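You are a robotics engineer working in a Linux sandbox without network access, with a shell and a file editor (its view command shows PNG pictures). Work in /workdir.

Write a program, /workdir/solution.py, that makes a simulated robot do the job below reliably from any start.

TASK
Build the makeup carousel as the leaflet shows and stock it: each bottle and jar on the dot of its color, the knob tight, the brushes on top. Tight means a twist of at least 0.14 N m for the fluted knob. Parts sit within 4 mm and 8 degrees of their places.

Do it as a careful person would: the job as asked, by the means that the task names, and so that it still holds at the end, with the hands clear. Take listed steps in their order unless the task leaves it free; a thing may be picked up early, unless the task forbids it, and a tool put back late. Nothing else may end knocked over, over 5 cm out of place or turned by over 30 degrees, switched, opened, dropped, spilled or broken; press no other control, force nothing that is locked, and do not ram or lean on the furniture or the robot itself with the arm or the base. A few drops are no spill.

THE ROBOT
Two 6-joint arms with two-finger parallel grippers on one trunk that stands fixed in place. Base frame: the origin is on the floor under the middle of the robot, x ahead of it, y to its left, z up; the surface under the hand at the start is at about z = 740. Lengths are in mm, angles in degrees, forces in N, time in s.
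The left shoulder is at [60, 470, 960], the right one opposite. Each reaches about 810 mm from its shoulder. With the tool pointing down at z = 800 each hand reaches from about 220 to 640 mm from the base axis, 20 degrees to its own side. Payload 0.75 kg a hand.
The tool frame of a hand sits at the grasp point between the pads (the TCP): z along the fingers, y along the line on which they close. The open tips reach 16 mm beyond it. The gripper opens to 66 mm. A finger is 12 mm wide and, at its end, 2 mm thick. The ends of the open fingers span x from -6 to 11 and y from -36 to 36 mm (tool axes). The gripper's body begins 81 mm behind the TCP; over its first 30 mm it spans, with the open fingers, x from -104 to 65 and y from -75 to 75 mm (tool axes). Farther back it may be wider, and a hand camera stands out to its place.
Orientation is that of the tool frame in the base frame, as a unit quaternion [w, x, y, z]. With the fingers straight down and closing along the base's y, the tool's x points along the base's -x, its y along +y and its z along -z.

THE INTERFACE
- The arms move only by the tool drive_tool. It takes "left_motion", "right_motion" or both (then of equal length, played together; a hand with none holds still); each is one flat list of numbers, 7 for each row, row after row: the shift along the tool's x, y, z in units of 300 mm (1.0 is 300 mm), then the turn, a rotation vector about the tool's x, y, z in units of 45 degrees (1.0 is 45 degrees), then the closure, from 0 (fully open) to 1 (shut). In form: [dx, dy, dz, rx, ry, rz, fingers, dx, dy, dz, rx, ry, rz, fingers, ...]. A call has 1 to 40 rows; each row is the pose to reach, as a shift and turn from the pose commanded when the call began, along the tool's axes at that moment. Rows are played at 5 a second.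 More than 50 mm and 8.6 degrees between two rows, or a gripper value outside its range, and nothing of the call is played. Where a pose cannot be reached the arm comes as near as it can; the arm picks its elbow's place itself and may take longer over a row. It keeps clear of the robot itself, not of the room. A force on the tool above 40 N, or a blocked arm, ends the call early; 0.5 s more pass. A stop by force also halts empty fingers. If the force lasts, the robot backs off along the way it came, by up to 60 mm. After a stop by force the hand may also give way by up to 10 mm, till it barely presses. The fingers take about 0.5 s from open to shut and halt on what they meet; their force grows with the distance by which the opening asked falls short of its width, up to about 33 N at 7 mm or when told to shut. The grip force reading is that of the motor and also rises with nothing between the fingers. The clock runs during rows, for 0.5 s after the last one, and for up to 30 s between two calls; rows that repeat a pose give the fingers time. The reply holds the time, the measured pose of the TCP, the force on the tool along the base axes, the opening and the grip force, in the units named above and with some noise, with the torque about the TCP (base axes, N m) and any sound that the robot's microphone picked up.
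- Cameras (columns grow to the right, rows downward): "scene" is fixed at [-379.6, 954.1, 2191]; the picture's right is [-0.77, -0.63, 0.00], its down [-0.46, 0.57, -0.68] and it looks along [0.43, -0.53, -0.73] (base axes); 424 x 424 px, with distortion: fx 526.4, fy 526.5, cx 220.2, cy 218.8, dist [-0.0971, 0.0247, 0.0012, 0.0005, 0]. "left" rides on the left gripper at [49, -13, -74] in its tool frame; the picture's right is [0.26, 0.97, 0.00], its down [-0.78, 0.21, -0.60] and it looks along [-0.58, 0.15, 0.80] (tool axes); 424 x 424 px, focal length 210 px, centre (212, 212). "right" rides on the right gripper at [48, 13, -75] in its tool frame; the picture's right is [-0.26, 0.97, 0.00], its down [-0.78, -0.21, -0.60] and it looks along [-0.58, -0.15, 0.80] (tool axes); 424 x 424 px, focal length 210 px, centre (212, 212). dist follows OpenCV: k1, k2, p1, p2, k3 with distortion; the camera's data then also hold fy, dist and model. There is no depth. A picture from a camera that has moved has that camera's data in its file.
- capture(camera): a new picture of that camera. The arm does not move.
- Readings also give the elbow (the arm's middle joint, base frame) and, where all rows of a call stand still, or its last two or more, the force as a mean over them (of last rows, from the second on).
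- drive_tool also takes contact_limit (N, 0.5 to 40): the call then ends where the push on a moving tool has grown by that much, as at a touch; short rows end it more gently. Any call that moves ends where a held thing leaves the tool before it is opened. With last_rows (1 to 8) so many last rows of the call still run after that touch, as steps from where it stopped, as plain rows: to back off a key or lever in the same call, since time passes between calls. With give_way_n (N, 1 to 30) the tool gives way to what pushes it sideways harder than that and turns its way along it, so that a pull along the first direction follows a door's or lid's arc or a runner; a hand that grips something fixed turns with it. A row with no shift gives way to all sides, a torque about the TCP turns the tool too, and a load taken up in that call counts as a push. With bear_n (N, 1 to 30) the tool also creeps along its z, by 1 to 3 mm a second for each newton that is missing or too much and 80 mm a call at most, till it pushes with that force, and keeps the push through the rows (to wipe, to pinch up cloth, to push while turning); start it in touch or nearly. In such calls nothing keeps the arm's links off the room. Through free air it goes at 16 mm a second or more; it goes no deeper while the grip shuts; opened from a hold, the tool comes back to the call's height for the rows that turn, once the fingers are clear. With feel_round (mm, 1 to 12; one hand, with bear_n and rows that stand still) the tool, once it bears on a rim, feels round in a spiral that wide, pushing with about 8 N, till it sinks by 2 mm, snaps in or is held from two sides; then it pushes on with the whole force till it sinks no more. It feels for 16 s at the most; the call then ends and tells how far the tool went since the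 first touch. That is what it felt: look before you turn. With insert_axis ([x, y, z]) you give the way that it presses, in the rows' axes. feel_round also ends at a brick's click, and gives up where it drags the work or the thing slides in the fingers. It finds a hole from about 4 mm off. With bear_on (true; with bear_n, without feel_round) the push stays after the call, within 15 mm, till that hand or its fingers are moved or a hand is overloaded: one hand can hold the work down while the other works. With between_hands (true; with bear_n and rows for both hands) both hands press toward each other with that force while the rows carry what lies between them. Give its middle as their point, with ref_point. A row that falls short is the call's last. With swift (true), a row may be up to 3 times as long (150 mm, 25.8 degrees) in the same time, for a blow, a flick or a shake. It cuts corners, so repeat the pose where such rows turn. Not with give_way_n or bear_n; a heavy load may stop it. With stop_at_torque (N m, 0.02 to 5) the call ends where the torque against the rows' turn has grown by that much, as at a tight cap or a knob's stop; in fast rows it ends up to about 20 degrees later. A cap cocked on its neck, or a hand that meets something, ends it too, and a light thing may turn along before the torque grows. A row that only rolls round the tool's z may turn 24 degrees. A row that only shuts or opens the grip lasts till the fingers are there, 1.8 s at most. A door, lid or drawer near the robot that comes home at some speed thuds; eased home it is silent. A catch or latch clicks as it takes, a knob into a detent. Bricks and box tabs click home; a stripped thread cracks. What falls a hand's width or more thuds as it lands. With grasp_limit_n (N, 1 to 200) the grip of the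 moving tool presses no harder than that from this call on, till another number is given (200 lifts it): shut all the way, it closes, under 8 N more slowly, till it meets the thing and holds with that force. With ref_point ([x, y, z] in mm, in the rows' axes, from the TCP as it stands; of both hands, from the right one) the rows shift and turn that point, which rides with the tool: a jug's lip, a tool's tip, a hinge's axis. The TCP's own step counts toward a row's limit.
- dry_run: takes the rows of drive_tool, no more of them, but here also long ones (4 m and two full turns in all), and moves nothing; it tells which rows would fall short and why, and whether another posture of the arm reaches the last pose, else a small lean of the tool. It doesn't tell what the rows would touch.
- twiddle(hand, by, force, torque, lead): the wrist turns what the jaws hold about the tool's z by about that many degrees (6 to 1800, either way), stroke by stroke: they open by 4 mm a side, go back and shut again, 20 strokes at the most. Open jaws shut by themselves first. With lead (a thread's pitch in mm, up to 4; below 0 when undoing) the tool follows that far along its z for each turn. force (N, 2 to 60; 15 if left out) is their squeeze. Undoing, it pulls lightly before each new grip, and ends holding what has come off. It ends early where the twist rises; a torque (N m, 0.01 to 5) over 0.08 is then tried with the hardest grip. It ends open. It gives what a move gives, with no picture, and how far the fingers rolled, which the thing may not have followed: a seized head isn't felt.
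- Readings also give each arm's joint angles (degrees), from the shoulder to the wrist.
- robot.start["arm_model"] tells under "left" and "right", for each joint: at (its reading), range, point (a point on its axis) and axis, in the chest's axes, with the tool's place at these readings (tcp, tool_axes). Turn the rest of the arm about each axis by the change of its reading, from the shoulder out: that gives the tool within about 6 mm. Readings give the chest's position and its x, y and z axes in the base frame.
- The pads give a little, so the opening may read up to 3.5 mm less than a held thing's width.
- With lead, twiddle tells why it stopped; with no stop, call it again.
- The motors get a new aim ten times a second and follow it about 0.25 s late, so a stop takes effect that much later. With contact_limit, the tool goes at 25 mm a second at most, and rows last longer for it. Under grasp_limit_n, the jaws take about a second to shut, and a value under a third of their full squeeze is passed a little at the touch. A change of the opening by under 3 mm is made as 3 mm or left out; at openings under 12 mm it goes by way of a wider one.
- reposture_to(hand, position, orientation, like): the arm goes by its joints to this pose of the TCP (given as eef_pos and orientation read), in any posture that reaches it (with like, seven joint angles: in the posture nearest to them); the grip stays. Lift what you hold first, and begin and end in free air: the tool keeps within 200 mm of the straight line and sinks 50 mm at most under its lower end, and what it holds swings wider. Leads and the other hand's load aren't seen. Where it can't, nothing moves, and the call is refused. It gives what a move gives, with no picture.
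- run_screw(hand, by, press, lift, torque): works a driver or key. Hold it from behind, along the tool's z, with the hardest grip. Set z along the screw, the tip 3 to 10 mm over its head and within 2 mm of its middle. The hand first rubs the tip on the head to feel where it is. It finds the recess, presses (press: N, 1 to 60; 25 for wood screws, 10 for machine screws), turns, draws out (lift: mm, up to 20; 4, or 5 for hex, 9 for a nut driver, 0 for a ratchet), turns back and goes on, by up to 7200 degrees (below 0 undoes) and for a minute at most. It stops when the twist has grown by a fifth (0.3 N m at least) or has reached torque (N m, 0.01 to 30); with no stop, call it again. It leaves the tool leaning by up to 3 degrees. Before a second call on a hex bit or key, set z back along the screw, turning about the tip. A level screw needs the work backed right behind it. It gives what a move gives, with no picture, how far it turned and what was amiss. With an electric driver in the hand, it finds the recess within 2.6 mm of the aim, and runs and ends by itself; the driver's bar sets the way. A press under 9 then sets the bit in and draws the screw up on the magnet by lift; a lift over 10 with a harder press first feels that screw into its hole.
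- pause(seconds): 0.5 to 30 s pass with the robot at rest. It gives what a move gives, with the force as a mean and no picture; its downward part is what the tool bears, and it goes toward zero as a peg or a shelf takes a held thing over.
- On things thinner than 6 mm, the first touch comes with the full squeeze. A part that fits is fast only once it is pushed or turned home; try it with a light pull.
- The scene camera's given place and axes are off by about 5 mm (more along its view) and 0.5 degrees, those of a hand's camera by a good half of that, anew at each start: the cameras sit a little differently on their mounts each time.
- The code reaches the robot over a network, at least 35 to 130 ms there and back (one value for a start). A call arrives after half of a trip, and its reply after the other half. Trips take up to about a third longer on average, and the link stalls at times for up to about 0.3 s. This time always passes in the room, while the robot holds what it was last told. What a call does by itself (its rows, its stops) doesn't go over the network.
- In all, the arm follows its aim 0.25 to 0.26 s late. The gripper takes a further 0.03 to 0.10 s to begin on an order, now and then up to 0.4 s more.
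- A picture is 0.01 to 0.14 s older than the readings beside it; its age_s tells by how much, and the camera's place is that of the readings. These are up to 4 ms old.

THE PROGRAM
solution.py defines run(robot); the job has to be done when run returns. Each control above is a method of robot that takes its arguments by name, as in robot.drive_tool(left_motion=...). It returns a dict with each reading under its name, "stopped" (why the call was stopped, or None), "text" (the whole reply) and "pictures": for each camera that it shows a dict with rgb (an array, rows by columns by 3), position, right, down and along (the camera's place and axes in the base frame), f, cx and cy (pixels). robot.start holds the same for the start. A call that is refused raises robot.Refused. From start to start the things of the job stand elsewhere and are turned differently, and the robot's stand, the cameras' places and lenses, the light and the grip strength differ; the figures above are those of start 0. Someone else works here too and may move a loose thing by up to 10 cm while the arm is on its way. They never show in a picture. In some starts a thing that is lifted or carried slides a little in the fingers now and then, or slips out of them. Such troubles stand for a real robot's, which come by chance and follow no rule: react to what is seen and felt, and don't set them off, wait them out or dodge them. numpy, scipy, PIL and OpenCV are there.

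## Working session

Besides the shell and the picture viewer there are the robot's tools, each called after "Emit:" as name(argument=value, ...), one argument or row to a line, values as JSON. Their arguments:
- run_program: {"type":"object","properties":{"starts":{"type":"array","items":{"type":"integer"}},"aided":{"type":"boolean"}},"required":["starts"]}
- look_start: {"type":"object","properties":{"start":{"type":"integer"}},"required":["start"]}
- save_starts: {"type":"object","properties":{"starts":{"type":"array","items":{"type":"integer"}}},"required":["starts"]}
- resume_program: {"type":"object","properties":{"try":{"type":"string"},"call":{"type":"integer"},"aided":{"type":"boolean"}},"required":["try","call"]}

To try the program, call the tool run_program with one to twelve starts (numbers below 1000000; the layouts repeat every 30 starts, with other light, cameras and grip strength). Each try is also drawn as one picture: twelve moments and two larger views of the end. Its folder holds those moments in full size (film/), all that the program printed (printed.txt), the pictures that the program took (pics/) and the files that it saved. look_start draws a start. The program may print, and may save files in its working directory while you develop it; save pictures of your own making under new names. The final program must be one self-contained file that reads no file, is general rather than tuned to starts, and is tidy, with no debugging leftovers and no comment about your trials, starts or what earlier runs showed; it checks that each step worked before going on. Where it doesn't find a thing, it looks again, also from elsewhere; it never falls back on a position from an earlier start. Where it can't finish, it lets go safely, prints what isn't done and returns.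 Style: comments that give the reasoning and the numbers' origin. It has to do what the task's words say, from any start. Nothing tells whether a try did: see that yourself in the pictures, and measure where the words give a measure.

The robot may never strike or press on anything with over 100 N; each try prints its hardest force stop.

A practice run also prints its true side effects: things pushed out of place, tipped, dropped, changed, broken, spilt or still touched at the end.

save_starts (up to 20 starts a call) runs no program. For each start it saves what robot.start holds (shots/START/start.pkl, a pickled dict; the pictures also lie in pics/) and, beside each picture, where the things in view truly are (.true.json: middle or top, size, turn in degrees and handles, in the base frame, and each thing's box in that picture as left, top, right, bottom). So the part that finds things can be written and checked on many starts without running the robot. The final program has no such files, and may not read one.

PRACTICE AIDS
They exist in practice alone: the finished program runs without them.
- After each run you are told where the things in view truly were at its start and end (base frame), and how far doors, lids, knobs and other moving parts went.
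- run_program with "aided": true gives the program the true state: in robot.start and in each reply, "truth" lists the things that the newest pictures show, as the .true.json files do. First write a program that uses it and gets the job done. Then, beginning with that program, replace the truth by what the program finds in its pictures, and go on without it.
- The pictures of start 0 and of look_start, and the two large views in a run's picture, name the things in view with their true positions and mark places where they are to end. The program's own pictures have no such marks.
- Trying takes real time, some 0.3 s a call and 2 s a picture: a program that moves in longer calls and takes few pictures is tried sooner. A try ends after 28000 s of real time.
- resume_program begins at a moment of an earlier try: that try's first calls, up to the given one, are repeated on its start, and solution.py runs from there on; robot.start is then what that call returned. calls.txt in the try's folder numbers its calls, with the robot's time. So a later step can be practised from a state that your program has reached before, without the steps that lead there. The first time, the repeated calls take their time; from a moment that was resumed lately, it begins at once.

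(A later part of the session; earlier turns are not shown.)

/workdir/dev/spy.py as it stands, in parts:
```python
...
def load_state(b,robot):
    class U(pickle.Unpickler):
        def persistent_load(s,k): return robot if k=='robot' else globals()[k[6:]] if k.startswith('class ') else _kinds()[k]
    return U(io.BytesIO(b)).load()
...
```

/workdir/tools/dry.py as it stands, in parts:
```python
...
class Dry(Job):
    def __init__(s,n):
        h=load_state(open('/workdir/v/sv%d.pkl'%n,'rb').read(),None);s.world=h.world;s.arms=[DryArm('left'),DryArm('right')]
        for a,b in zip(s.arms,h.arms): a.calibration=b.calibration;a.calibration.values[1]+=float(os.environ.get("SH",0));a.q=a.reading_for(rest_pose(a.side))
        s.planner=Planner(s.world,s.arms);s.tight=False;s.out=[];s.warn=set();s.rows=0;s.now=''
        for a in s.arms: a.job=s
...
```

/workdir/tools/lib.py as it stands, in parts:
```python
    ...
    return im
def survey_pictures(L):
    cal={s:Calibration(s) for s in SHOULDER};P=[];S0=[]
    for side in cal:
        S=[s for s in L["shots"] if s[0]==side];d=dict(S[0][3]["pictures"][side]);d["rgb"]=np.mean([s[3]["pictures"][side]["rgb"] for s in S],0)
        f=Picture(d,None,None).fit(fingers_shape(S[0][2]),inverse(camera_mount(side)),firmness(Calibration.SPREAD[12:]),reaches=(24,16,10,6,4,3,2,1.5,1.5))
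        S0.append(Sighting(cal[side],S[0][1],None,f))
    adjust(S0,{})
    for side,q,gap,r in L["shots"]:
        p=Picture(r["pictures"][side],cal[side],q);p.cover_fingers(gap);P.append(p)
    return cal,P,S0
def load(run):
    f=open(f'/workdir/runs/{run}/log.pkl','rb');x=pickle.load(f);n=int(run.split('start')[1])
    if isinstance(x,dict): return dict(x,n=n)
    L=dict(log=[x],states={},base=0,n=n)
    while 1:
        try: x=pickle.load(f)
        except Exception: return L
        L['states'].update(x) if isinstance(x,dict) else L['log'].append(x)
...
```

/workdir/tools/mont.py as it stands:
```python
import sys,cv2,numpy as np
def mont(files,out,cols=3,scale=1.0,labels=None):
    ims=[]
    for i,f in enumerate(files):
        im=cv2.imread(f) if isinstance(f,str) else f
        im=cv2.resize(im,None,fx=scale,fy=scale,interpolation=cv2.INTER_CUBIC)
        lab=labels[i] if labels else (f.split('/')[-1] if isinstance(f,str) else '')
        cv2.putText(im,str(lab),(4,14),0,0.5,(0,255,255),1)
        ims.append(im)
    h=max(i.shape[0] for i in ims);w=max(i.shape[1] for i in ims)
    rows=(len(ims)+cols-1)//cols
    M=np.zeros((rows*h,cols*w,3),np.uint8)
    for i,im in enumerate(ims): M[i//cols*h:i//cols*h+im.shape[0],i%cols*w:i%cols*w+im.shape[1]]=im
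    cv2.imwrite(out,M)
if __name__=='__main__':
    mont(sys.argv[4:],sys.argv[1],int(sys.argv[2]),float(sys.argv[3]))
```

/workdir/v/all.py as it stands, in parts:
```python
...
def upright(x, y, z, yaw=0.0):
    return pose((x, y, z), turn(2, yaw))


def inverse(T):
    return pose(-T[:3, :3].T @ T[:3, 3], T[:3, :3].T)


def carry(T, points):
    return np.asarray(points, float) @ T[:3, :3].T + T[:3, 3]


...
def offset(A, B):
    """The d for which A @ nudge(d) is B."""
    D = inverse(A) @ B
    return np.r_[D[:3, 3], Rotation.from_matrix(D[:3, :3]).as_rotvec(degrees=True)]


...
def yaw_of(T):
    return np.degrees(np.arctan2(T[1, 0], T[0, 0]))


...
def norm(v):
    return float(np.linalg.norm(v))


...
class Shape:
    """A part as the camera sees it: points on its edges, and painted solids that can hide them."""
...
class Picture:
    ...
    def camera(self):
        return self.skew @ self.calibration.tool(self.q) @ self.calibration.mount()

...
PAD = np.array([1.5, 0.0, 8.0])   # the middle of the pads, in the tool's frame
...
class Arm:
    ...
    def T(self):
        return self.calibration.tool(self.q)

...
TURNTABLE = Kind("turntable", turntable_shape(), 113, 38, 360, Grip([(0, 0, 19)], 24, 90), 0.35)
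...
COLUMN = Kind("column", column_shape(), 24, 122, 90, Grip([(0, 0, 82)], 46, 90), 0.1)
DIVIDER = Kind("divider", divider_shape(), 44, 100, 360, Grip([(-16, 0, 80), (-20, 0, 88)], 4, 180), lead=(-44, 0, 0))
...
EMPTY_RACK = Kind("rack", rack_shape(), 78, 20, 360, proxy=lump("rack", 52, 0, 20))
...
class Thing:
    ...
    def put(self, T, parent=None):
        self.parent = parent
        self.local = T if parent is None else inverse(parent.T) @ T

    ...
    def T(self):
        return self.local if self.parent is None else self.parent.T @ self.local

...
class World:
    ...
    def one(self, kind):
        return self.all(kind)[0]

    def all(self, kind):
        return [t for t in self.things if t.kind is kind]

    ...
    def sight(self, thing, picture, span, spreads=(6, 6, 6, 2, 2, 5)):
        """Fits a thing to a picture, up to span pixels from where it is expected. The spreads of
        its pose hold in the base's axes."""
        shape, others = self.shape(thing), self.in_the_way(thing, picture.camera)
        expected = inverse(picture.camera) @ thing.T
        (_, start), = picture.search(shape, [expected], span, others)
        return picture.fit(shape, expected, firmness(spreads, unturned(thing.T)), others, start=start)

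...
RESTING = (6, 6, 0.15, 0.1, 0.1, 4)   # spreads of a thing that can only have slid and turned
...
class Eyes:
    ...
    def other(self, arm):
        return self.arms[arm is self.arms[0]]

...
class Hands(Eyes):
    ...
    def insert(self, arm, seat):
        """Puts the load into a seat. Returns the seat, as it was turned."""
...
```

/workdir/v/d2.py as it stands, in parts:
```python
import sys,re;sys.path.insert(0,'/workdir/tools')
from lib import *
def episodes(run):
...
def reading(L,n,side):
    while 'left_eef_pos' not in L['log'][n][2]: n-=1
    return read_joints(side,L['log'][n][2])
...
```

```bash
cd /workdir; cat > v/d3.py <<'E'
import sys,re;sys.path.insert(0,'/workdir/tools');sys.path.insert(0,'/workdir/v')
from d2 import *
def compound(a,b,z):
    s=Shape();m=b.marks.copy();m[:,2]+=z
    s.marks=np.vstack([a.marks,m]);s.flanks=a.flanks+[(r0,z0+z,r1,z1+z,c,at) for r0,z0,r1,z1,c,at in b.flanks]
    s.solids=a.solids
    return s
BOTH=compound(TURNTABLE.shape,COLUMN.shape,5)
ONLY=compound(Shape(),COLUMN.shape,5)
for run in sys.argv[1:]:
    L,P,E=episodes(run)
    for e in E:
        h=load_state(L['states'][e['mark']][1],None);arm=[a for a in h.arms if a.side==e['side']][0];helper=h.other(arm)
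        arm.q=reading(L,e['grip'],arm.side);w=h.world;tt=w.one(TURNTABLE)
        div=min(w.all(DIVIDER),key=lambda d:norm(carry(d.T,(-16,0,80))-carry(arm.T,PAD)))
        if getattr(div.parent,"kind",0) is not EMPTY_RACK: continue
        div.put(div.T,arm);print(run,'episode',e['side']);T0=tt.T.copy();frame=None
        for what,n in e['ev'][:7]:
            arm.q=reading(L,n,arm.side)
            if frame is None: frame=upright(*T0[:3,3],yaw_of(T0)+90*round((yaw_of(div.T)-yaw_of(T0))/90))
            txt=''
            for side in (arm.side,helper.side):
              p=P[max(i for i in P if i<=n and P[i].calibration.side==side)]
              for sh in (TURNTABLE.shape,BOTH,ONLY)[:3 if side==arm.side else 2]:
                w.shape=lambda t:sh
                f=w.sight(tt,p,4,RESTING);T=p.camera@f.T
                d=offset(frame,T@inverse(T0)@frame);txt+=' |%5.1f %5.1f %5.1f m%.2f n%3d'%(*d[[0,1,5]],f.match,f.visible*len(sh.marks))
            print(n,'h%4.0f'%(div.T[2,3]-tt.T[2,3]-5),txt)
E
python3 v/d3.py 033_start15 033_start1 | head -70
```

```text
033_start15 episode right
468 h 124  | -0.2  -2.4  -0.0 m0.62 n641 |  0.1  -2.8  -0.0 m0.65 n1026 |  0.2  -3.7   0.3 m0.69 n412 |  0.0   1.0  -0.4 m0.64 n324 |  0.3   0.6   0.7 m0.76 n861
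470 h 124  | -0.2  -2.5  -0.1 m0.63 n640 | -0.2  -2.6  -0.1 m0.65 n1001 | -0.3  -2.9   0.4 m0.72 n369 |  0.0   0.9  -0.4 m0.64 n324 |  0.3   0.5   0.9 m0.78 n858
477 h 158  |  0.1  -2.8   0.1 m0.67 n539 |  0.1  -2.9   0.1 m0.72 n967 |  0.1  -3.3   0.6 m0.82 n400 | -0.1   0.9  -0.4 m0.67 n321 |  0.2   0.3   0.9 m0.78 n859
479 h 158  |  0.1  -3.0   0.1 m0.67 n539 |  0.2  -3.1   0.1 m0.72 n950 |  0.2  -3.5   0.7 m0.76 n410 | -0.0   0.9  -0.3 m0.68 n320 |  0.3   0.3   0.9 m0.78 n869
486 h 127  |  0.5  -2.4   0.0 m0.64 n509 |  0.5  -2.5   0.1 m0.67 n872 |  0.5  -2.7   1.1 m0.76 n341 |  0.0   0.7  -0.3 m0.66 n323 |  0.4   0.0   1.2 m0.77 n907
489 h 119  |  0.1  -2.1   0.0 m0.65 n512 | -0.0  -2.1   0.1 m0.70 n875 | -0.7  -2.2   1.2 m0.76 n375 |  0.0   0.7  -0.3 m0.69 n323 |  0.1   0.6   0.2 m0.71 n861
501 h  33  |  0.1  -1.5  -0.1 m0.72 n346 | -0.8  -0.8  -0.6 m0.77 n677 | -0.8  -0.5  -0.4 m0.87 n326 | -0.5   0.8  -0.4 m0.64 n236 | -0.5   0.9  -0.4 m0.77 n582
033_start15 episode right
527 h 121  |  1.9   2.9  -0.1 m0.70 n407 |  1.8   2.9  -0.2 m0.75 n709 | -2.7   3.2   0.3 m0.84 n114 |  3.8   3.7  -0.1 m0.76 n506 |  3.6   3.7  -0.1 m0.82 n1051
529 h 121  |  1.6   3.4  -0.2 m0.69 n414 |  1.6   3.2  -0.3 m0.75 n702 | -2.0   3.3  -0.8 m0.90 n153 |  3.7   3.7  -0.1 m0.76 n505 |  3.6   3.7   0.0 m0.83 n1049
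536 h  89  |  1.8   3.3  -0.1 m0.68 n363 |  1.9   3.3  -0.1 m0.76 n678 |  1.7   3.3   0.4 m0.85 n328 |  3.7   4.0  -0.2 m0.76 n483 |  3.7   4.0   0.2 m0.82 n971
547 h   0  |  2.6   3.2   0.3 m0.64 n294 |  2.5   3.5   0.5 m0.70 n532 | -6.1   3.3   2.0 m0.66 n 95 |  3.5   4.4   0.5 m0.72 n399 |  3.7   4.4   1.0 m0.79 n795
033_start15 episode right
567 h 125  |  2.8  -3.6   0.0 m0.65 n387 |  2.7  -3.3   0.1 m0.68 n712 |  2.6  -2.9   1.4 m0.78 n307 |  1.9  -6.3  -0.0 m0.73 n293 |  2.0  -6.3   0.5 m0.85 n841
569 h 125  |  2.7  -3.7  -0.0 m0.66 n390 |  2.6  -3.5   0.1 m0.65 n707 |  2.5  -3.1   1.4 m0.74 n312 |  1.9  -6.3  -0.1 m0.72 n293 |  1.9  -6.2   0.4 m0.86 n843
575 h  90  |  2.0  -4.0  -0.2 m0.63 n378 |  1.8  -3.9  -0.1 m0.65 n666 |  2.5  -0.5  -0.4 m0.61 n260 |  1.7  -6.5  -0.0 m0.71 n282 |  2.2  -6.9   0.1 m0.82 n812
587 h  -2  |  1.5   0.3  -0.1 m0.47 n147 |  0.9  -0.2   0.2 m0.45 n311 |  0.4  -0.4   0.2 m0.42 n204 |  1.7  -6.1  -0.2 m0.74 n202 |  2.1  -6.5  -0.6 m0.82 n607
033_start15 episode right
609 h 126  | -2.0  -1.0  -0.1 m0.66 n257 | -1.9  -1.2  -0.9 m0.72 n339 | -1.8  -1.3  -1.0 m0.85 n 95 | -3.2  -1.9  -0.1 m0.72 n338 | -3.4  -1.8   0.0 m0.76 n716
611 h 126  | -1.7  -0.9  -0.0 m0.65 n251 | -1.6  -1.1  -0.1 m0.66 n349 | -1.7  -1.3  -1.5 m0.84 n 91 | -3.0  -1.8  -0.1 m0.72 n339 | -3.3  -1.7   0.0 m0.77 n759
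618 h  85  | -1.3  -0.8  -0.3 m0.65 n235 | -1.4  -0.9  -0.3 m0.76 n378 | -1.4  -1.1  -0.3 m0.91 n149 | -3.3  -2.2  -0.0 m0.67 n326 | -3.6  -2.0   0.1 m0.73 n705
630 h   2  | -3.9   0.9   0.8 m0.71 n 38 | -1.4  -0.4   0.9 m0.58 n248 |  0.8  -1.1   0.2 m0.62 n147 | -4.2  -1.5   0.2 m0.71 n219 | -4.5  -1.4   0.3 m0.72 n588
638 h 123  | -2.7  -1.1  -0.0 m0.69 n257 | -2.6  -1.0  -0.1 m0.72 n425 | -2.3  -1.0  -1.2 m0.81 n155 | -4.4  -2.0   0.0 m0.72 n327 | -4.5  -1.9  -0.0 m0.75 n710
640 h 123  | -2.6  -0.7  -0.0 m0.66 n264 | -2.4  -0.8  -0.1 m0.71 n422 | -2.2  -0.7  -1.3 m0.89 n150 | -4.2  -2.0   0.1 m0.73 n328 | -4.4  -1.8  -0.0 m0.79 n704
647 h 127  | -2.5  -1.1  -0.5 m0.64 n250 | -2.4  -1.0  -1.0 m0.70 n344 | -1.4  -0.9  -1.8 m0.75 n114 | -4.8  -1.7   0.0 m0.74 n312 | -4.8  -1.6   0.0 m0.74 n505
033_start1 episode right
443 h 129  | -0.7   1.1   0.1 m0.79 n585 | -0.7   1.1   0.1 m0.76 n747 | -0.6   1.0   0.2 m0.79 n220 | -0.1   1.4   0.4 m0.76 n438 |  0.0   1.4   0.5 m0.82 n978
445 h 129  | -0.5   1.2   0.0 m0.73 n582 | -0.5   1.2   0.0 m0.72 n744 | -0.1   1.2  -0.4 m0.81 n288 | -0.1   1.5   0.4 m0.76 n438 | -0.0   1.5   0.5 m0.82 n980
452 h  90  | -0.7   1.4   0.0 m0.74 n549 | -0.7   1.4   0.0 m0.75 n607 |  0.3   1.7   0.3 m0.87 n 46 |  0.2   1.0   0.4 m0.75 n446 |  0.2   1.1   0.5 m0.82 n939
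465 h  -1  | -0.9   1.5   0.0 m0.71 n362 | -0.9   1.5   0.0 m0.69 n415 | -1.1   1.3   0.9 m0.53 n 57 | -0.1   1.5   0.5 m0.81 n268 | -0.3   1.6   0.4 m0.80 n620
033_start1 episode right
487 h 130  |  0.3  -1.4  -0.2 m0.70 n363 |  0.1  -1.3  -0.1 m0.73 n568 | -0.2  -1.1   0.3 m0.81 n202 | -1.6  -1.6  -0.1 m0.77 n449 | -1.6  -1.6  -0.2 m0.82 n896
489 h 130  |  0.3  -1.5  -0.3 m0.71 n366 |  0.1  -1.4  -0.2 m0.72 n576 | -0.0  -1.1   0.3 m0.79 n207 | -1.7  -1.5  -0.1 m0.76 n449 | -1.6  -1.6  -0.2 m0.82 n895
494 h 102  | -0.0  -1.2  -0.2 m0.68 n357 | -0.0  -1.1  -0.1 m0.72 n562 | -0.0  -0.8   0.1 m0.82 n202 | -1.5  -1.3  -0.1 m0.77 n444 | -1.4  -1.4  -0.2 m0.83 n892
497 h 103  | -0.2  -1.3  -0.2 m0.68 n355 | -0.3  -1.2  -0.1 m0.70 n553 | -0.4  -1.0   0.3 m0.76 n198 | -2.0  -1.4  -0.2 m0.78 n440 | -1.9  -1.4  -0.3 m0.81 n892
503 h  91  |  0.0  -1.1  -0.3 m0.67 n351 | -0.2  -1.0  -0.2 m0.70 n581 | -0.4  -0.8  -0.6 m0.82 n228 | -1.9  -1.7  -0.1 m0.78 n422 | -1.8  -1.7  -0.3 m0.80 n864
515 h   2  |  0.7  -1.1  -1.6 m0.70 n136 |  0.1  -1.0  -1.1 m0.62 n301 | -0.1  -1.0   0.2 m0.67 n197 | -1.8  -1.6  -0.9 m0.75 n300 | -1.9  -1.5  -1.0 m0.77 n750
033_start1 episode right
535 h 127  | -1.2   0.7   0.4 m0.69 n259 | -1.2   1.0   0.2 m0.73 n359 | -1.2   1.9  -0.8 m0.90 n 96 | -1.8   0.2   0.3 m0.74 n372 | -1.7   0.2   0.0 m0.85 n1151
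537 h 127  | -1.1   0.9   0.4 m0.70 n256 | -1.1   1.3   0.2 m0.74 n359 | -1.1   1.9  -0.4 m0.86 n100 | -1.3   0.3   0.3 m0.76 n375 | -1.2   0.4   0.0 m0.86 n1142
544 h  89  | -1.2   0.6   0.1 m0.66 n259 | -1.1   1.0   0.0 m0.75 n413 | -1.1   1.5  -0.4 m0.93 n146 | -1.7   0.5   0.2 m0.74 n358 | -1.6   0.7  -0.2 m0.86 n1110
547 h 102  | -1.4   1.0   0.3 m0.73 n263 | -1.6   1.3   0.2 m0.76 n387 | -1.2   1.4   1.9 m0.80 n145 | -1.7   0.4   0.3 m0.74 n374 | -1.5   0.2   0.2 m0.84 n1131
553 h  88  | -0.9   0.7  -0.1 m0.69 n248 | -1.2   1.7   0.0 m0.72 n389 | -1.5   2.7   0.3 m0.95 n145 | -1.6   0.4   0.2 m0.74 n357 | -1.7   0.9  -0.1 m0.76 n1151
564 h  28  | -1.8   1.0   0.5 m0.76 n177 | -1.8   1.5   0.3 m0.71 n446 | -1.5   2.4   0.4 m0.61 n286 | -2.0   0.3   0.5 m0.76 n243 | -2.3   0.7   0.3 m0.79 n1037
571 h   1  | -1.9   0.8   0.4 m0.77 n108 | -1.8   1.4   0.2 m0.53 n398 |  0.9   0.9   0.6 m0.23 n211 | -2.2   0.5   0.7 m0.76 n240 | -2.5   1.2   0.3 m0.72 n1037
033_start1 episode right
717 h 127  | -0.5   2.8  -0.5 m0.71 n267 | -0.5   2.9  -0.3 m0.82 n426 | -1.8   3.1   0.2 m0.88 n160 |  0.9   2.5  -0.4 m0.80 n490 |  0.7   2.6  -0.5 m0.79 n984
719 h 127  | -0.3   2.6  -0.5 m0.71 n272 | -0.3   2.7  -0.4 m0.78 n434 | -1.6   2.9   0.4 m0.91 n160 |  0.9   2.5  -0.4 m0.83 n490 |  0.7   2.5  -0.5 m0.80 n980
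726 h  88  | -0.9   2.5  -0.5 m0.72 n240 | -0.8   2.7  -0.2 m0.76 n366 |  0.1   2.8   0.3 m0.74 n346 |  0.3   2.9  -0.3 m0.79 n451 |  0.3   2.9  -0.3 m0.80 n924
738 h  -2  | -0.8   2.8  -0.0 m0.77 n192 | -0.8   2.9   0.1 m0.81 n225 |  1.2   2.9   0.4 m0.79 n132 |  0.2   2.8   0.0 m0.81 n357 |  0.2   2.8   0.0 m0.83 n751
746 h 137  | -0.5   2.5   0.6 m0.77 n263 | -0.4   2.6   0.9 m0.83 n713 | -0.1   2.5   2.1 m0.86 n447 |  0.4   3.0   0.6 m0.78 n501 |  0.4   3.0   0.7 m0.77 n993
748 h 137  | -0.1   2.6   0.6 m0.78 n262 |  0.0   2.8   0.8 m0.79 n812 |  0.2   2.6   2.5 m0.82 n497 |  0.5   2.9   0.7 m0.79 n499 |  0.6   2.9   0.7 m0.77 n995
755 h 124  | -0.8   2.4   0.6 m0.77 n246 | -0.7   2.5   0.7 m0.74 n457 | -0.3   2.6   1.4 m0.90 n379 |  0.5   3.1   0.6 m0.77 n499 |  0.5   3.1   0.6 m0.77 n990
```

```bash
cd /workdir; cat > v/d4.py <<'E'
import sys;sys.path.insert(0,'/workdir/tools')
from lib import *
L=load('033_start15');ims=[]
for i,(n,kw,r) in enumerate(L['log']):
    if n=='capture' and 728<=i<=749:
        im=np.asarray(r['pictures'][kw['camera']]['rgb'])[...,::-1].astype('u1').copy();cv2.putText(im,str(i),(5,20),0,.7,(0,0,255),2);ims.append(im)
    elif 729<=i<=749: print(i,n,r['right_eef_pos'],r['right_force'],r['stopped'])
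cv2.imwrite('v/a.png',np.vstack([np.hstack((ims+[ims[0]*0]*6)[k:k+3]) for k in (0,3)]))
E
python3 v/d4.py
```

```text
730 drive_tool [332.0, 45.1, 853.7] [-0.1, 0.0, 1.2] None
731 drive_tool [332.0, 45.1, 853.6] [-0.6, -0.6, 1.4] None
732 drive_tool [525.7, -138.7, 985.1] [13.4, 10.4, 0.6] None
733 drive_tool [594.9, -296.7, 857.0] [1.2, 1.2, 3.3] None
735 drive_tool [599.0, -292.8, 846.1] [1.0, 1.1, 14.9] None
736 drive_tool [599.2, -292.9, 846.1] [-11.5, -3.6, 15.1] None
737 drive_tool [599.7, -292.7, 846.2] [-7.8, -2.4, 18.2] None
738 drive_tool [600.5, -292.1, 846.3] [-14.1, -4.7, 20.6] None
739 drive_tool [605.4, -288.1, 845.6] [-0.8, 2.6, 36.3] None
741 drive_tool [604.1, -294.9, 844.7] [3.9, 0.8, 21.9] None
743 drive_tool [603.3, -296.3, 844.7] [-4.7, -4.8, 21.1] None
744 drive_tool [603.2, -296.7, 844.8] [-8.3, -5.2, 23.6] None
745 drive_tool [603.4, -296.8, 844.8] [-8.4, -5.7, 25.8] None
746 drive_tool [606.4, -290.7, 844.6] [6.1, 2.8, 0.1] stopped in row 8 (right hand): the force on the tool passed its limit at 44 N (the readings are from after the stop); the commanded pose is now the measured one
747 reposture_to [606.2, -291.5, 844.8] [-0.9, -0.5, 8.0] None
```

View /workdir/v/a.png

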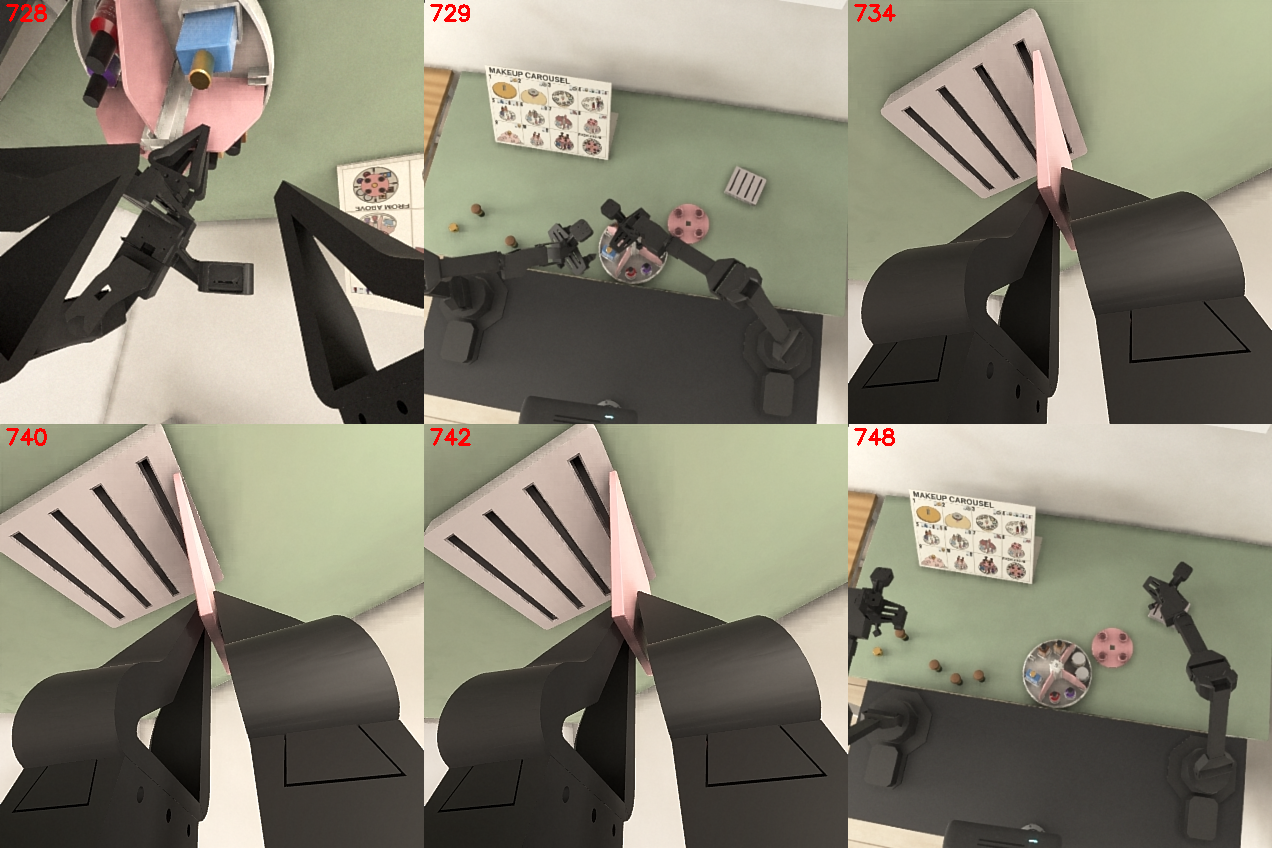

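```bash
cd /workdir; cat > v/d5.py <<'E'
import sys;sys.path.insert(0,'/workdir/tools')
from lib import *
B=[]
for s in (12,24,1,34,9,15):
    L=load(f'033_start{s}')
    for k,(n,b) in L['states'].items():
        h=load_state(b,None)
        for a in h.arms:
            B.append(a.bias)
            if np.abs(a.bias).max()>.8: print(s,k,a.side,a.bias)
B=np.array(B);print(np.percentile(B,[1,5,50,95,99],axis=0))
E
python3 v/d5.py; awk '$1>=330 && $1<=545' runs/033_start12/log.txt | grep -v "rocked" | cut -c1-120 | head -70
```

```text
12 foot1 right [ 0.36 -0.05 -0.29 -1.16  0.13  0.79]
12 glide ring1 left [-0.34  0.08 -0.3   0.81  0.1  -0.55]
24 foot1 right [ 0.31  0.14 -0.24 -1.04  0.15  0.49]
24 trouble1 left [ 0.27 -0.04  0.14  1.11 -0.09 -0.73]
1 deck1 left [-0.83  0.08 -0.29  0.68 -0.03 -0.92]
1 tight1 right [ 0.57  0.11 -0.51 -0.48  0.34  0.83]
1 brush1 right [ 0.57  0.11 -0.51 -0.48  0.34  0.83]
1 brush2 right [ 0.57  0.11 -0.51 -0.48  0.34  0.83]
1 brush3 right [ 0.57  0.11 -0.51 -0.48  0.34  0.83]
1 brush4 right [ 0.57  0.11 -0.51 -0.48  0.34  0.83]
34 glide ring1 left [-0.45  0.14 -0.05  0.99 -0.02 -0.73]
34 trouble4 right [ 0.03 -0.06  1.26  0.21 -0.86  0.1 ]
34 trouble6 right [ 0.13 -0.42  1.14 -0.35 -0.8   0.37]
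34 trouble7 right [ 0.21 -0.2   1.07  0.16 -0.54  0.07]
9 foot1 right [ 0.3   0.12 -0.33 -0.96  0.18  0.79]
15 trouble1 left [-0.58  0.17 -0.41  0.94  0.26 -0.68]
15 tan foundation1 left [-0.58  0.17 -0.41  0.94  0.26 -0.68]
15 trouble2 left [-0.58  0.17 -0.41  0.94  0.26 -0.68]
15 brown foundation1 left [-0.58  0.17 -0.41  0.94  0.26 -0.68]
15 trouble5 left [-0.66  0.27 -0.85  0.73  0.4  -0.79]
15 trouble5 right [0.59 3.3  0.72 0.19 0.9  0.13]
15 trouble6 left [-0.66  0.27 -0.85  0.73  0.4  -0.79]
15 trouble6 right [0.59 3.3  0.72 0.19 0.9  0.13]
15 trouble7 left [-0.66  0.27 -0.85  0.73  0.4  -0.79]
15 trouble7 right [0.17 2.87 0.46 0.6  0.58 0.08]
15 trouble8 left [-0.66  0.27 -0.85  0.73  0.4  -0.79]
15 trouble8 right [0.17 2.87 0.46 0.6  0.58 0.08]
15 trouble9 left [-0.66  0.27 -0.85  0.73  0.4  -0.79]
15 trouble9 right [-0.19  2.8   0.53  0.85 -0.06  0.46]
[[-0.66 -0.57 -0.85 -0.76 -0.56 -0.79]
 [-0.58 -0.48 -0.61 -0.56 -0.36 -0.68]
 [-0.04  0.11 -0.13  0.08 -0.05 -0.04]
 [ 0.44  0.4   0.48  0.73  0.34  0.5 ]
 [ 0.59  2.87  0.79  0.94  0.58  0.83]]
333 held right [ 0.08 -0.01  0.01  0.18 -0.56  1.71] 0.92 0.36
333 lie [ 0.01 -0.58  4.62 -0.22  0.11 -1.33] 0.3 [-0.8, 0.2, 2.8]
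334 lowered -2 [ 0.36 -1.63 -0.95  0.04 -0.14 -0.52] [-2.0, -3.9, 5.0]
336 held right [ 0.07  0.01  0.06  0.   -0.2   0.47] 0.87 0.36
336 lie [ 0.05 -0.77 -1.06 -0.1  -0.57 -1.8 ] 0.6 [-5.8, -5.4, -2.6]
339 spot turntable [-0.63  0.13  0.15  0.97] 0.8 0.28
339 after [-0.11  0.52  1.67 -0.32  0.31  0.9 ] 0.84 0.53
339 MARK perfume1 658 47 249
339 plan tan foundation right 0.0 0
343 spot tan foundation [-0.   -0.41  0.01  1.18] 0.82 0.76
345 spot tan foundation [-0.09 -0.01  0.01 -0.04] 0.94 0.74
349 grip 17.9 [-0.87  0.35  0.76 -0.15 -0.23 -0.12]
352 held right [-0.38  0.2  -0.15  0.56  0.28  2.68] 0.88 0.53
352 spot turntable [0.67 0.2  0.15 0.05] 0.86 0.44
358 held right [-0.08  0.13 -0.08  0.12 -0.02  0.29] 0.91 0.49
358 lie [ 0.22 -0.41  6.13 -0.07 -0.39 -0.34] 0.4 [0.1, 0.9, 2.9]
359 lowered -2 [-0.08 -0.09 -1.36 -0.04 -0.04  0.15] [0.4, 0.0, 3.9]
361 held right [ 0.06 -0.03 -0.07 -0.11  0.05  0.53] 0.9 0.39
361 lie [ 0.01  0.15 -1.22  0.21 -0.26 -0.38] 0.3 [0.5, 0.7, 1.6]
364 spot turntable [-0.23 -0.31  0.13 -0.06] 0.76 0.44
364 after [ 0.56 -0.07  0.77 -0.53 -0.51 -0.14] 0.85 0.74
364 MARK tan foundation1 696 49 249
364 plan brown foundation right 0.1 10
367 spot brown foundation [ 1.45 -0.1  -0.05  4.04] 0.8 0.63
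369 spot brown foundation [-0.25  0.09 -0.09 -0.4 ] 0.76 0.62
377 grip 17.9 [ 0.71  0.75  1.19  0.17 -0.26 -0.11]
380 held right [ 0.38 -0.51  0.03  0.98  0.13 -3.16] 0.38 0.45
380 slid? [ 6.36 -0.2  -1.9   0.44  6.45 -0.59] 0.68 0.48
380 spot turntable [-0.07 -0.07  0.12 -0.1 ] 0.8 0.3
382 held right [-0.62 -0.27 -0.07 -0.25 -3.2  -1.86] 0.61 0.48
382 slid? [-0.19 -0.48 -1.97  0.35 -9.03 -4.21] 0.72 0.48
382 spot turntable [ 0.21  0.03  0.35 -0.21] 0.8 0.36
384 held right [ 0.04  0.33  0.05 -0.16  0.19 -1.06] 0.71 0.46
384 slid? [-2.38  0.3   6.95  0.3  12.12 -0.01] 0.71 0.48
384 spot turntable [-0.1  -0.11  0.13  0.21] 0.78 0.31
387 held right [-0.04  0.32 -0.08 -0.57  2.24 -0.63] 0.73 0.45
387 lie [ 0.28 -0.91 14.81  2.47  3.9   1.11] 3.4 [-0.4, 0.0, 11.5]
389 held right [ 0.13  0.38  0.08  0.16  1.06 -0.96] 0.81 0.45
389 spot turntable [ 0.62  0.28  0.22 -0.96] 0.74 0.28
394 held right [ 0.06  0.17  0.02  0.1   1.92 -1.7 ] 0.77 0.45
394 lie [ 4.13 -0.13 16.66  1.75  3.03  1.79] 3.3 [-0.9, 0.4, 15.5]
396 held right [ 0.09  0.23  0.16 -0.03  0.72 -0.64] 0.78 0.45
396 spot turntable [-0.01 -0.18  0.24 -0.71] 0.76 0.27
400 held right [ 0.31  0.18 -0.03  0.15  2.74 -0.49] 0.78 0.45
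400 lie [ 4.41 -1.14 16.54  1.59  3.78  0.32] 3.2 [1.2, 0.0, 15.3]
402 held right [-0.15  0.06  0.07 -0.19 -0.2  -0.46] 0.79 0.45
402 spot turntable [ 0.01 -0.13  0.16 -0.85] 0.78 0.29
407 held right [0.2  0.   0.01 0.12 1.09 0.28] 0.75 0.46
407 lie [ 3.74 -1.17 16.33  1.7   2.58  0.53] 3.2 [-1.4, -2.9, 14.9]
409 held right [ 0.05  0.01  0.02 -0.22  0.54 -0.3 ] 0.79 0.46
409 spot turntable [ 0.04  0.02  0.25 -0.8 ] 0.77 0.28
411 held right [ 0.47  0.04 -0.25 -0.32  2.13  0.82] 0.75 0.47
411 lie [-0.44 -1.53 14.91  2.54  3.98  0.76] 3.5 [-1.3, -0.3, 12.9]
413 held right [ 0.01  0.1  -0.14 -0.17  0.52 -0.47] 0.75 0.47
413 spot turntable [-0.09 -0.14  0.23 -1.93] 0.79 0.27
417 held right [ 0.59  0.03 -0.32 -0.34  3.38 -0.01] 0.71 0.48
417 slid? [ 0.51  0.13 -5.47 -0.08  1.6   0.71] 0.78 0.46
417 lie [-0.66 -2.79 15.69  2.07  5.38  0.49] 3.6 [-0.9, -2.0, 12.6]
419 held right [-0.08  0.02 -0.06 -0.18  1.04 -0.12] 0.71 0.47
419 slid? [-0.1   0.14 -4.63 -0.01 -0.86  0.54] 0.77 0.46
419 spot turntable [-0.01 -0.18  0.24 -0.61] 0.77 0.28
424 held right [ 0.38 -0.04 -0.24 -0.02  1.89 -0.3 ] 0.7 0.47
424 slid? [-0.5  -0.11  1.52  0.04  6.89  0.05] 0.72 0.48
424 lie [ 6.15  1.62 17.35  2.09  2.55  1.03] 3.3 [-0.7, -0.5, 13.5]
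426 held right [ 0.3   0.13 -0.16 -0.09  0.53  0.04] 0.76 0.48
426 spot turntable [ 0.08 -0.12  0.23 -0.59] 0.76 0.26
429 held right [ 0.44 -0.04 -0.27 -0.24  3.32  0.15] 0.74 0.49
429 lie [-0.38 -1.68 16.03  3.01  4.78  1.26] 3.7 [0.1, -1.0, 12.0]
431 held right [ 0.72  0.17 -0.   -0.02  0.83  0.04] 0.65 0.49
431 slid? [-0.48  0.06 -2.84  0.21  0.35  0.52] 0.78 0.48
```

```bash
cd /workdir; cat > tools/cut.py <<'E'
import sys;sys.path.insert(0,'/workdir/tools')
from lib import *
L=load(sys.argv[1]);ims=[]
caps=[i for i,(n,kw,r) in enumerate(L['log']) if n=='capture']
for a in sys.argv[2:]:
    i=max(c for c in caps if c<=int(a));n,kw,r=L['log'][i]
    im=(255*(np.asarray(r['pictures'][kw['camera']]['rgb'])[...,::-1]/255)**.8).astype('u1').copy();cv2.putText(im,str(i),(5,20),0,.7,(0,0,255),2);ims.append(im)
cv2.imwrite('/workdir/v/a.png',np.vstack([np.hstack((ims+[ims[0]*0]*6)[k:k+3]) for k in range(0,len(ims),3)]))
E
python3 tools/cut.py 033_start12 369 380 384 387 431 539;  awk '$1>=325 && $1<=392' runs/033_start15/log.txt | grep -v "rocked" | cut -c1-120 | head -50
```

```text
326 spot turntable [ 0.23  0.42  0.1  -0.2 ] 0.82 0.37
326 after [ 0.05 -0.5   1.37 -0.66 -0.12 -0.53] 0.98 0.56
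326 MARK perfume1 630 47 249
326 plan tan foundation right 0.2 20
332 spot tan foundation [ 0.14  0.83  0.03 -2.87] 0.93 0.75
334 spot tan foundation [-0.56 -0.56  0.1  -0.45] 0.88 0.74
339 grip 23.5 [-0.9  -0.34 -0.41 -0.09 -0.21 -0.11]
340 SAY Try 1 with the tan foundation: the fingers missed the tan foundation.
341 MARK trouble1 648 47 249
345 spot tan foundation [  2.14  -8.39   0.01 -11.18] 0.65 0.77
347 spot tan foundation [ 2.33 -8.83  0.01 -4.44] 0.73 0.76
347 plan tan foundation right 0.2 20
349 spot tan foundation [  0.32   2.88  -0.01 -16.42] 0.62 0.76
351 spot tan foundation [ 0.19 -2.06  0.03 -6.9 ] 0.85 0.75
355 grip 17.7 [-0.32  0.02 -0.47  0.12  0.14 -0.19]
358 held right [-0.83  0.11 -0.24  0.76  1.14  3.61] 0.9 0.57
358 spot turntable [-2.03 -1.16  0.04 -0.05] 0.9 0.28
364 held right [-0.49 -0.01 -0.18  0.17  1.07  0.39] 0.91 0.47
364 lie [-0.72 -0.12  6.7  -0.54  0.04 -0.33] 0.3 [1.6, 2.6, 2.2]
365 lowered -2 [-0.05  0.1   0.13 -0.18 -0.34  0.11] [1.0, 3.0, 1.7]
367 held right [ 0.02  0.01 -0.05  0.03  0.21  0.09] 0.89 0.43
367 lie [ 0.03 -0.42  0.06 -0.1  -0.28 -0.11] 0.3 [-1.9, -3.7, -0.6]
370 spot turntable [-0.12  0.11 -0.12  0.18] 0.82 0.26
370 after [ 0.24  0.44 -0.37  0.29  0.08 -0.09] 0.92 0.6
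370 MARK tan foundation1 695 48 249
370 plan brown foundation right 0.6 28
374 spot brown foundation [-0.07 -0.65 -0.05  2.95] 0.99 0.77
376 spot brown foundation [-0.34  0.22  0.04 -0.72] 0.97 0.63
381 grip 26.9 [0.75 0.75 0.46 0.04 0.68 0.49]
382 SAY Try 1 with the brown foundation: the fingers missed the brown foundation.
383 MARK trouble2 710 49 249
387 spot brown foundation [ 2.05 -0.56 -0.   10.74] 0.79 0.77
387 plan brown foundation right 0.6 28
390 spot brown foundation [ 1.57  1.05 -0.01  4.67] 0.98 0.77
392 spot brown foundation [-0.81 -0.1   0.05  0.86] 0.93 0.63
```

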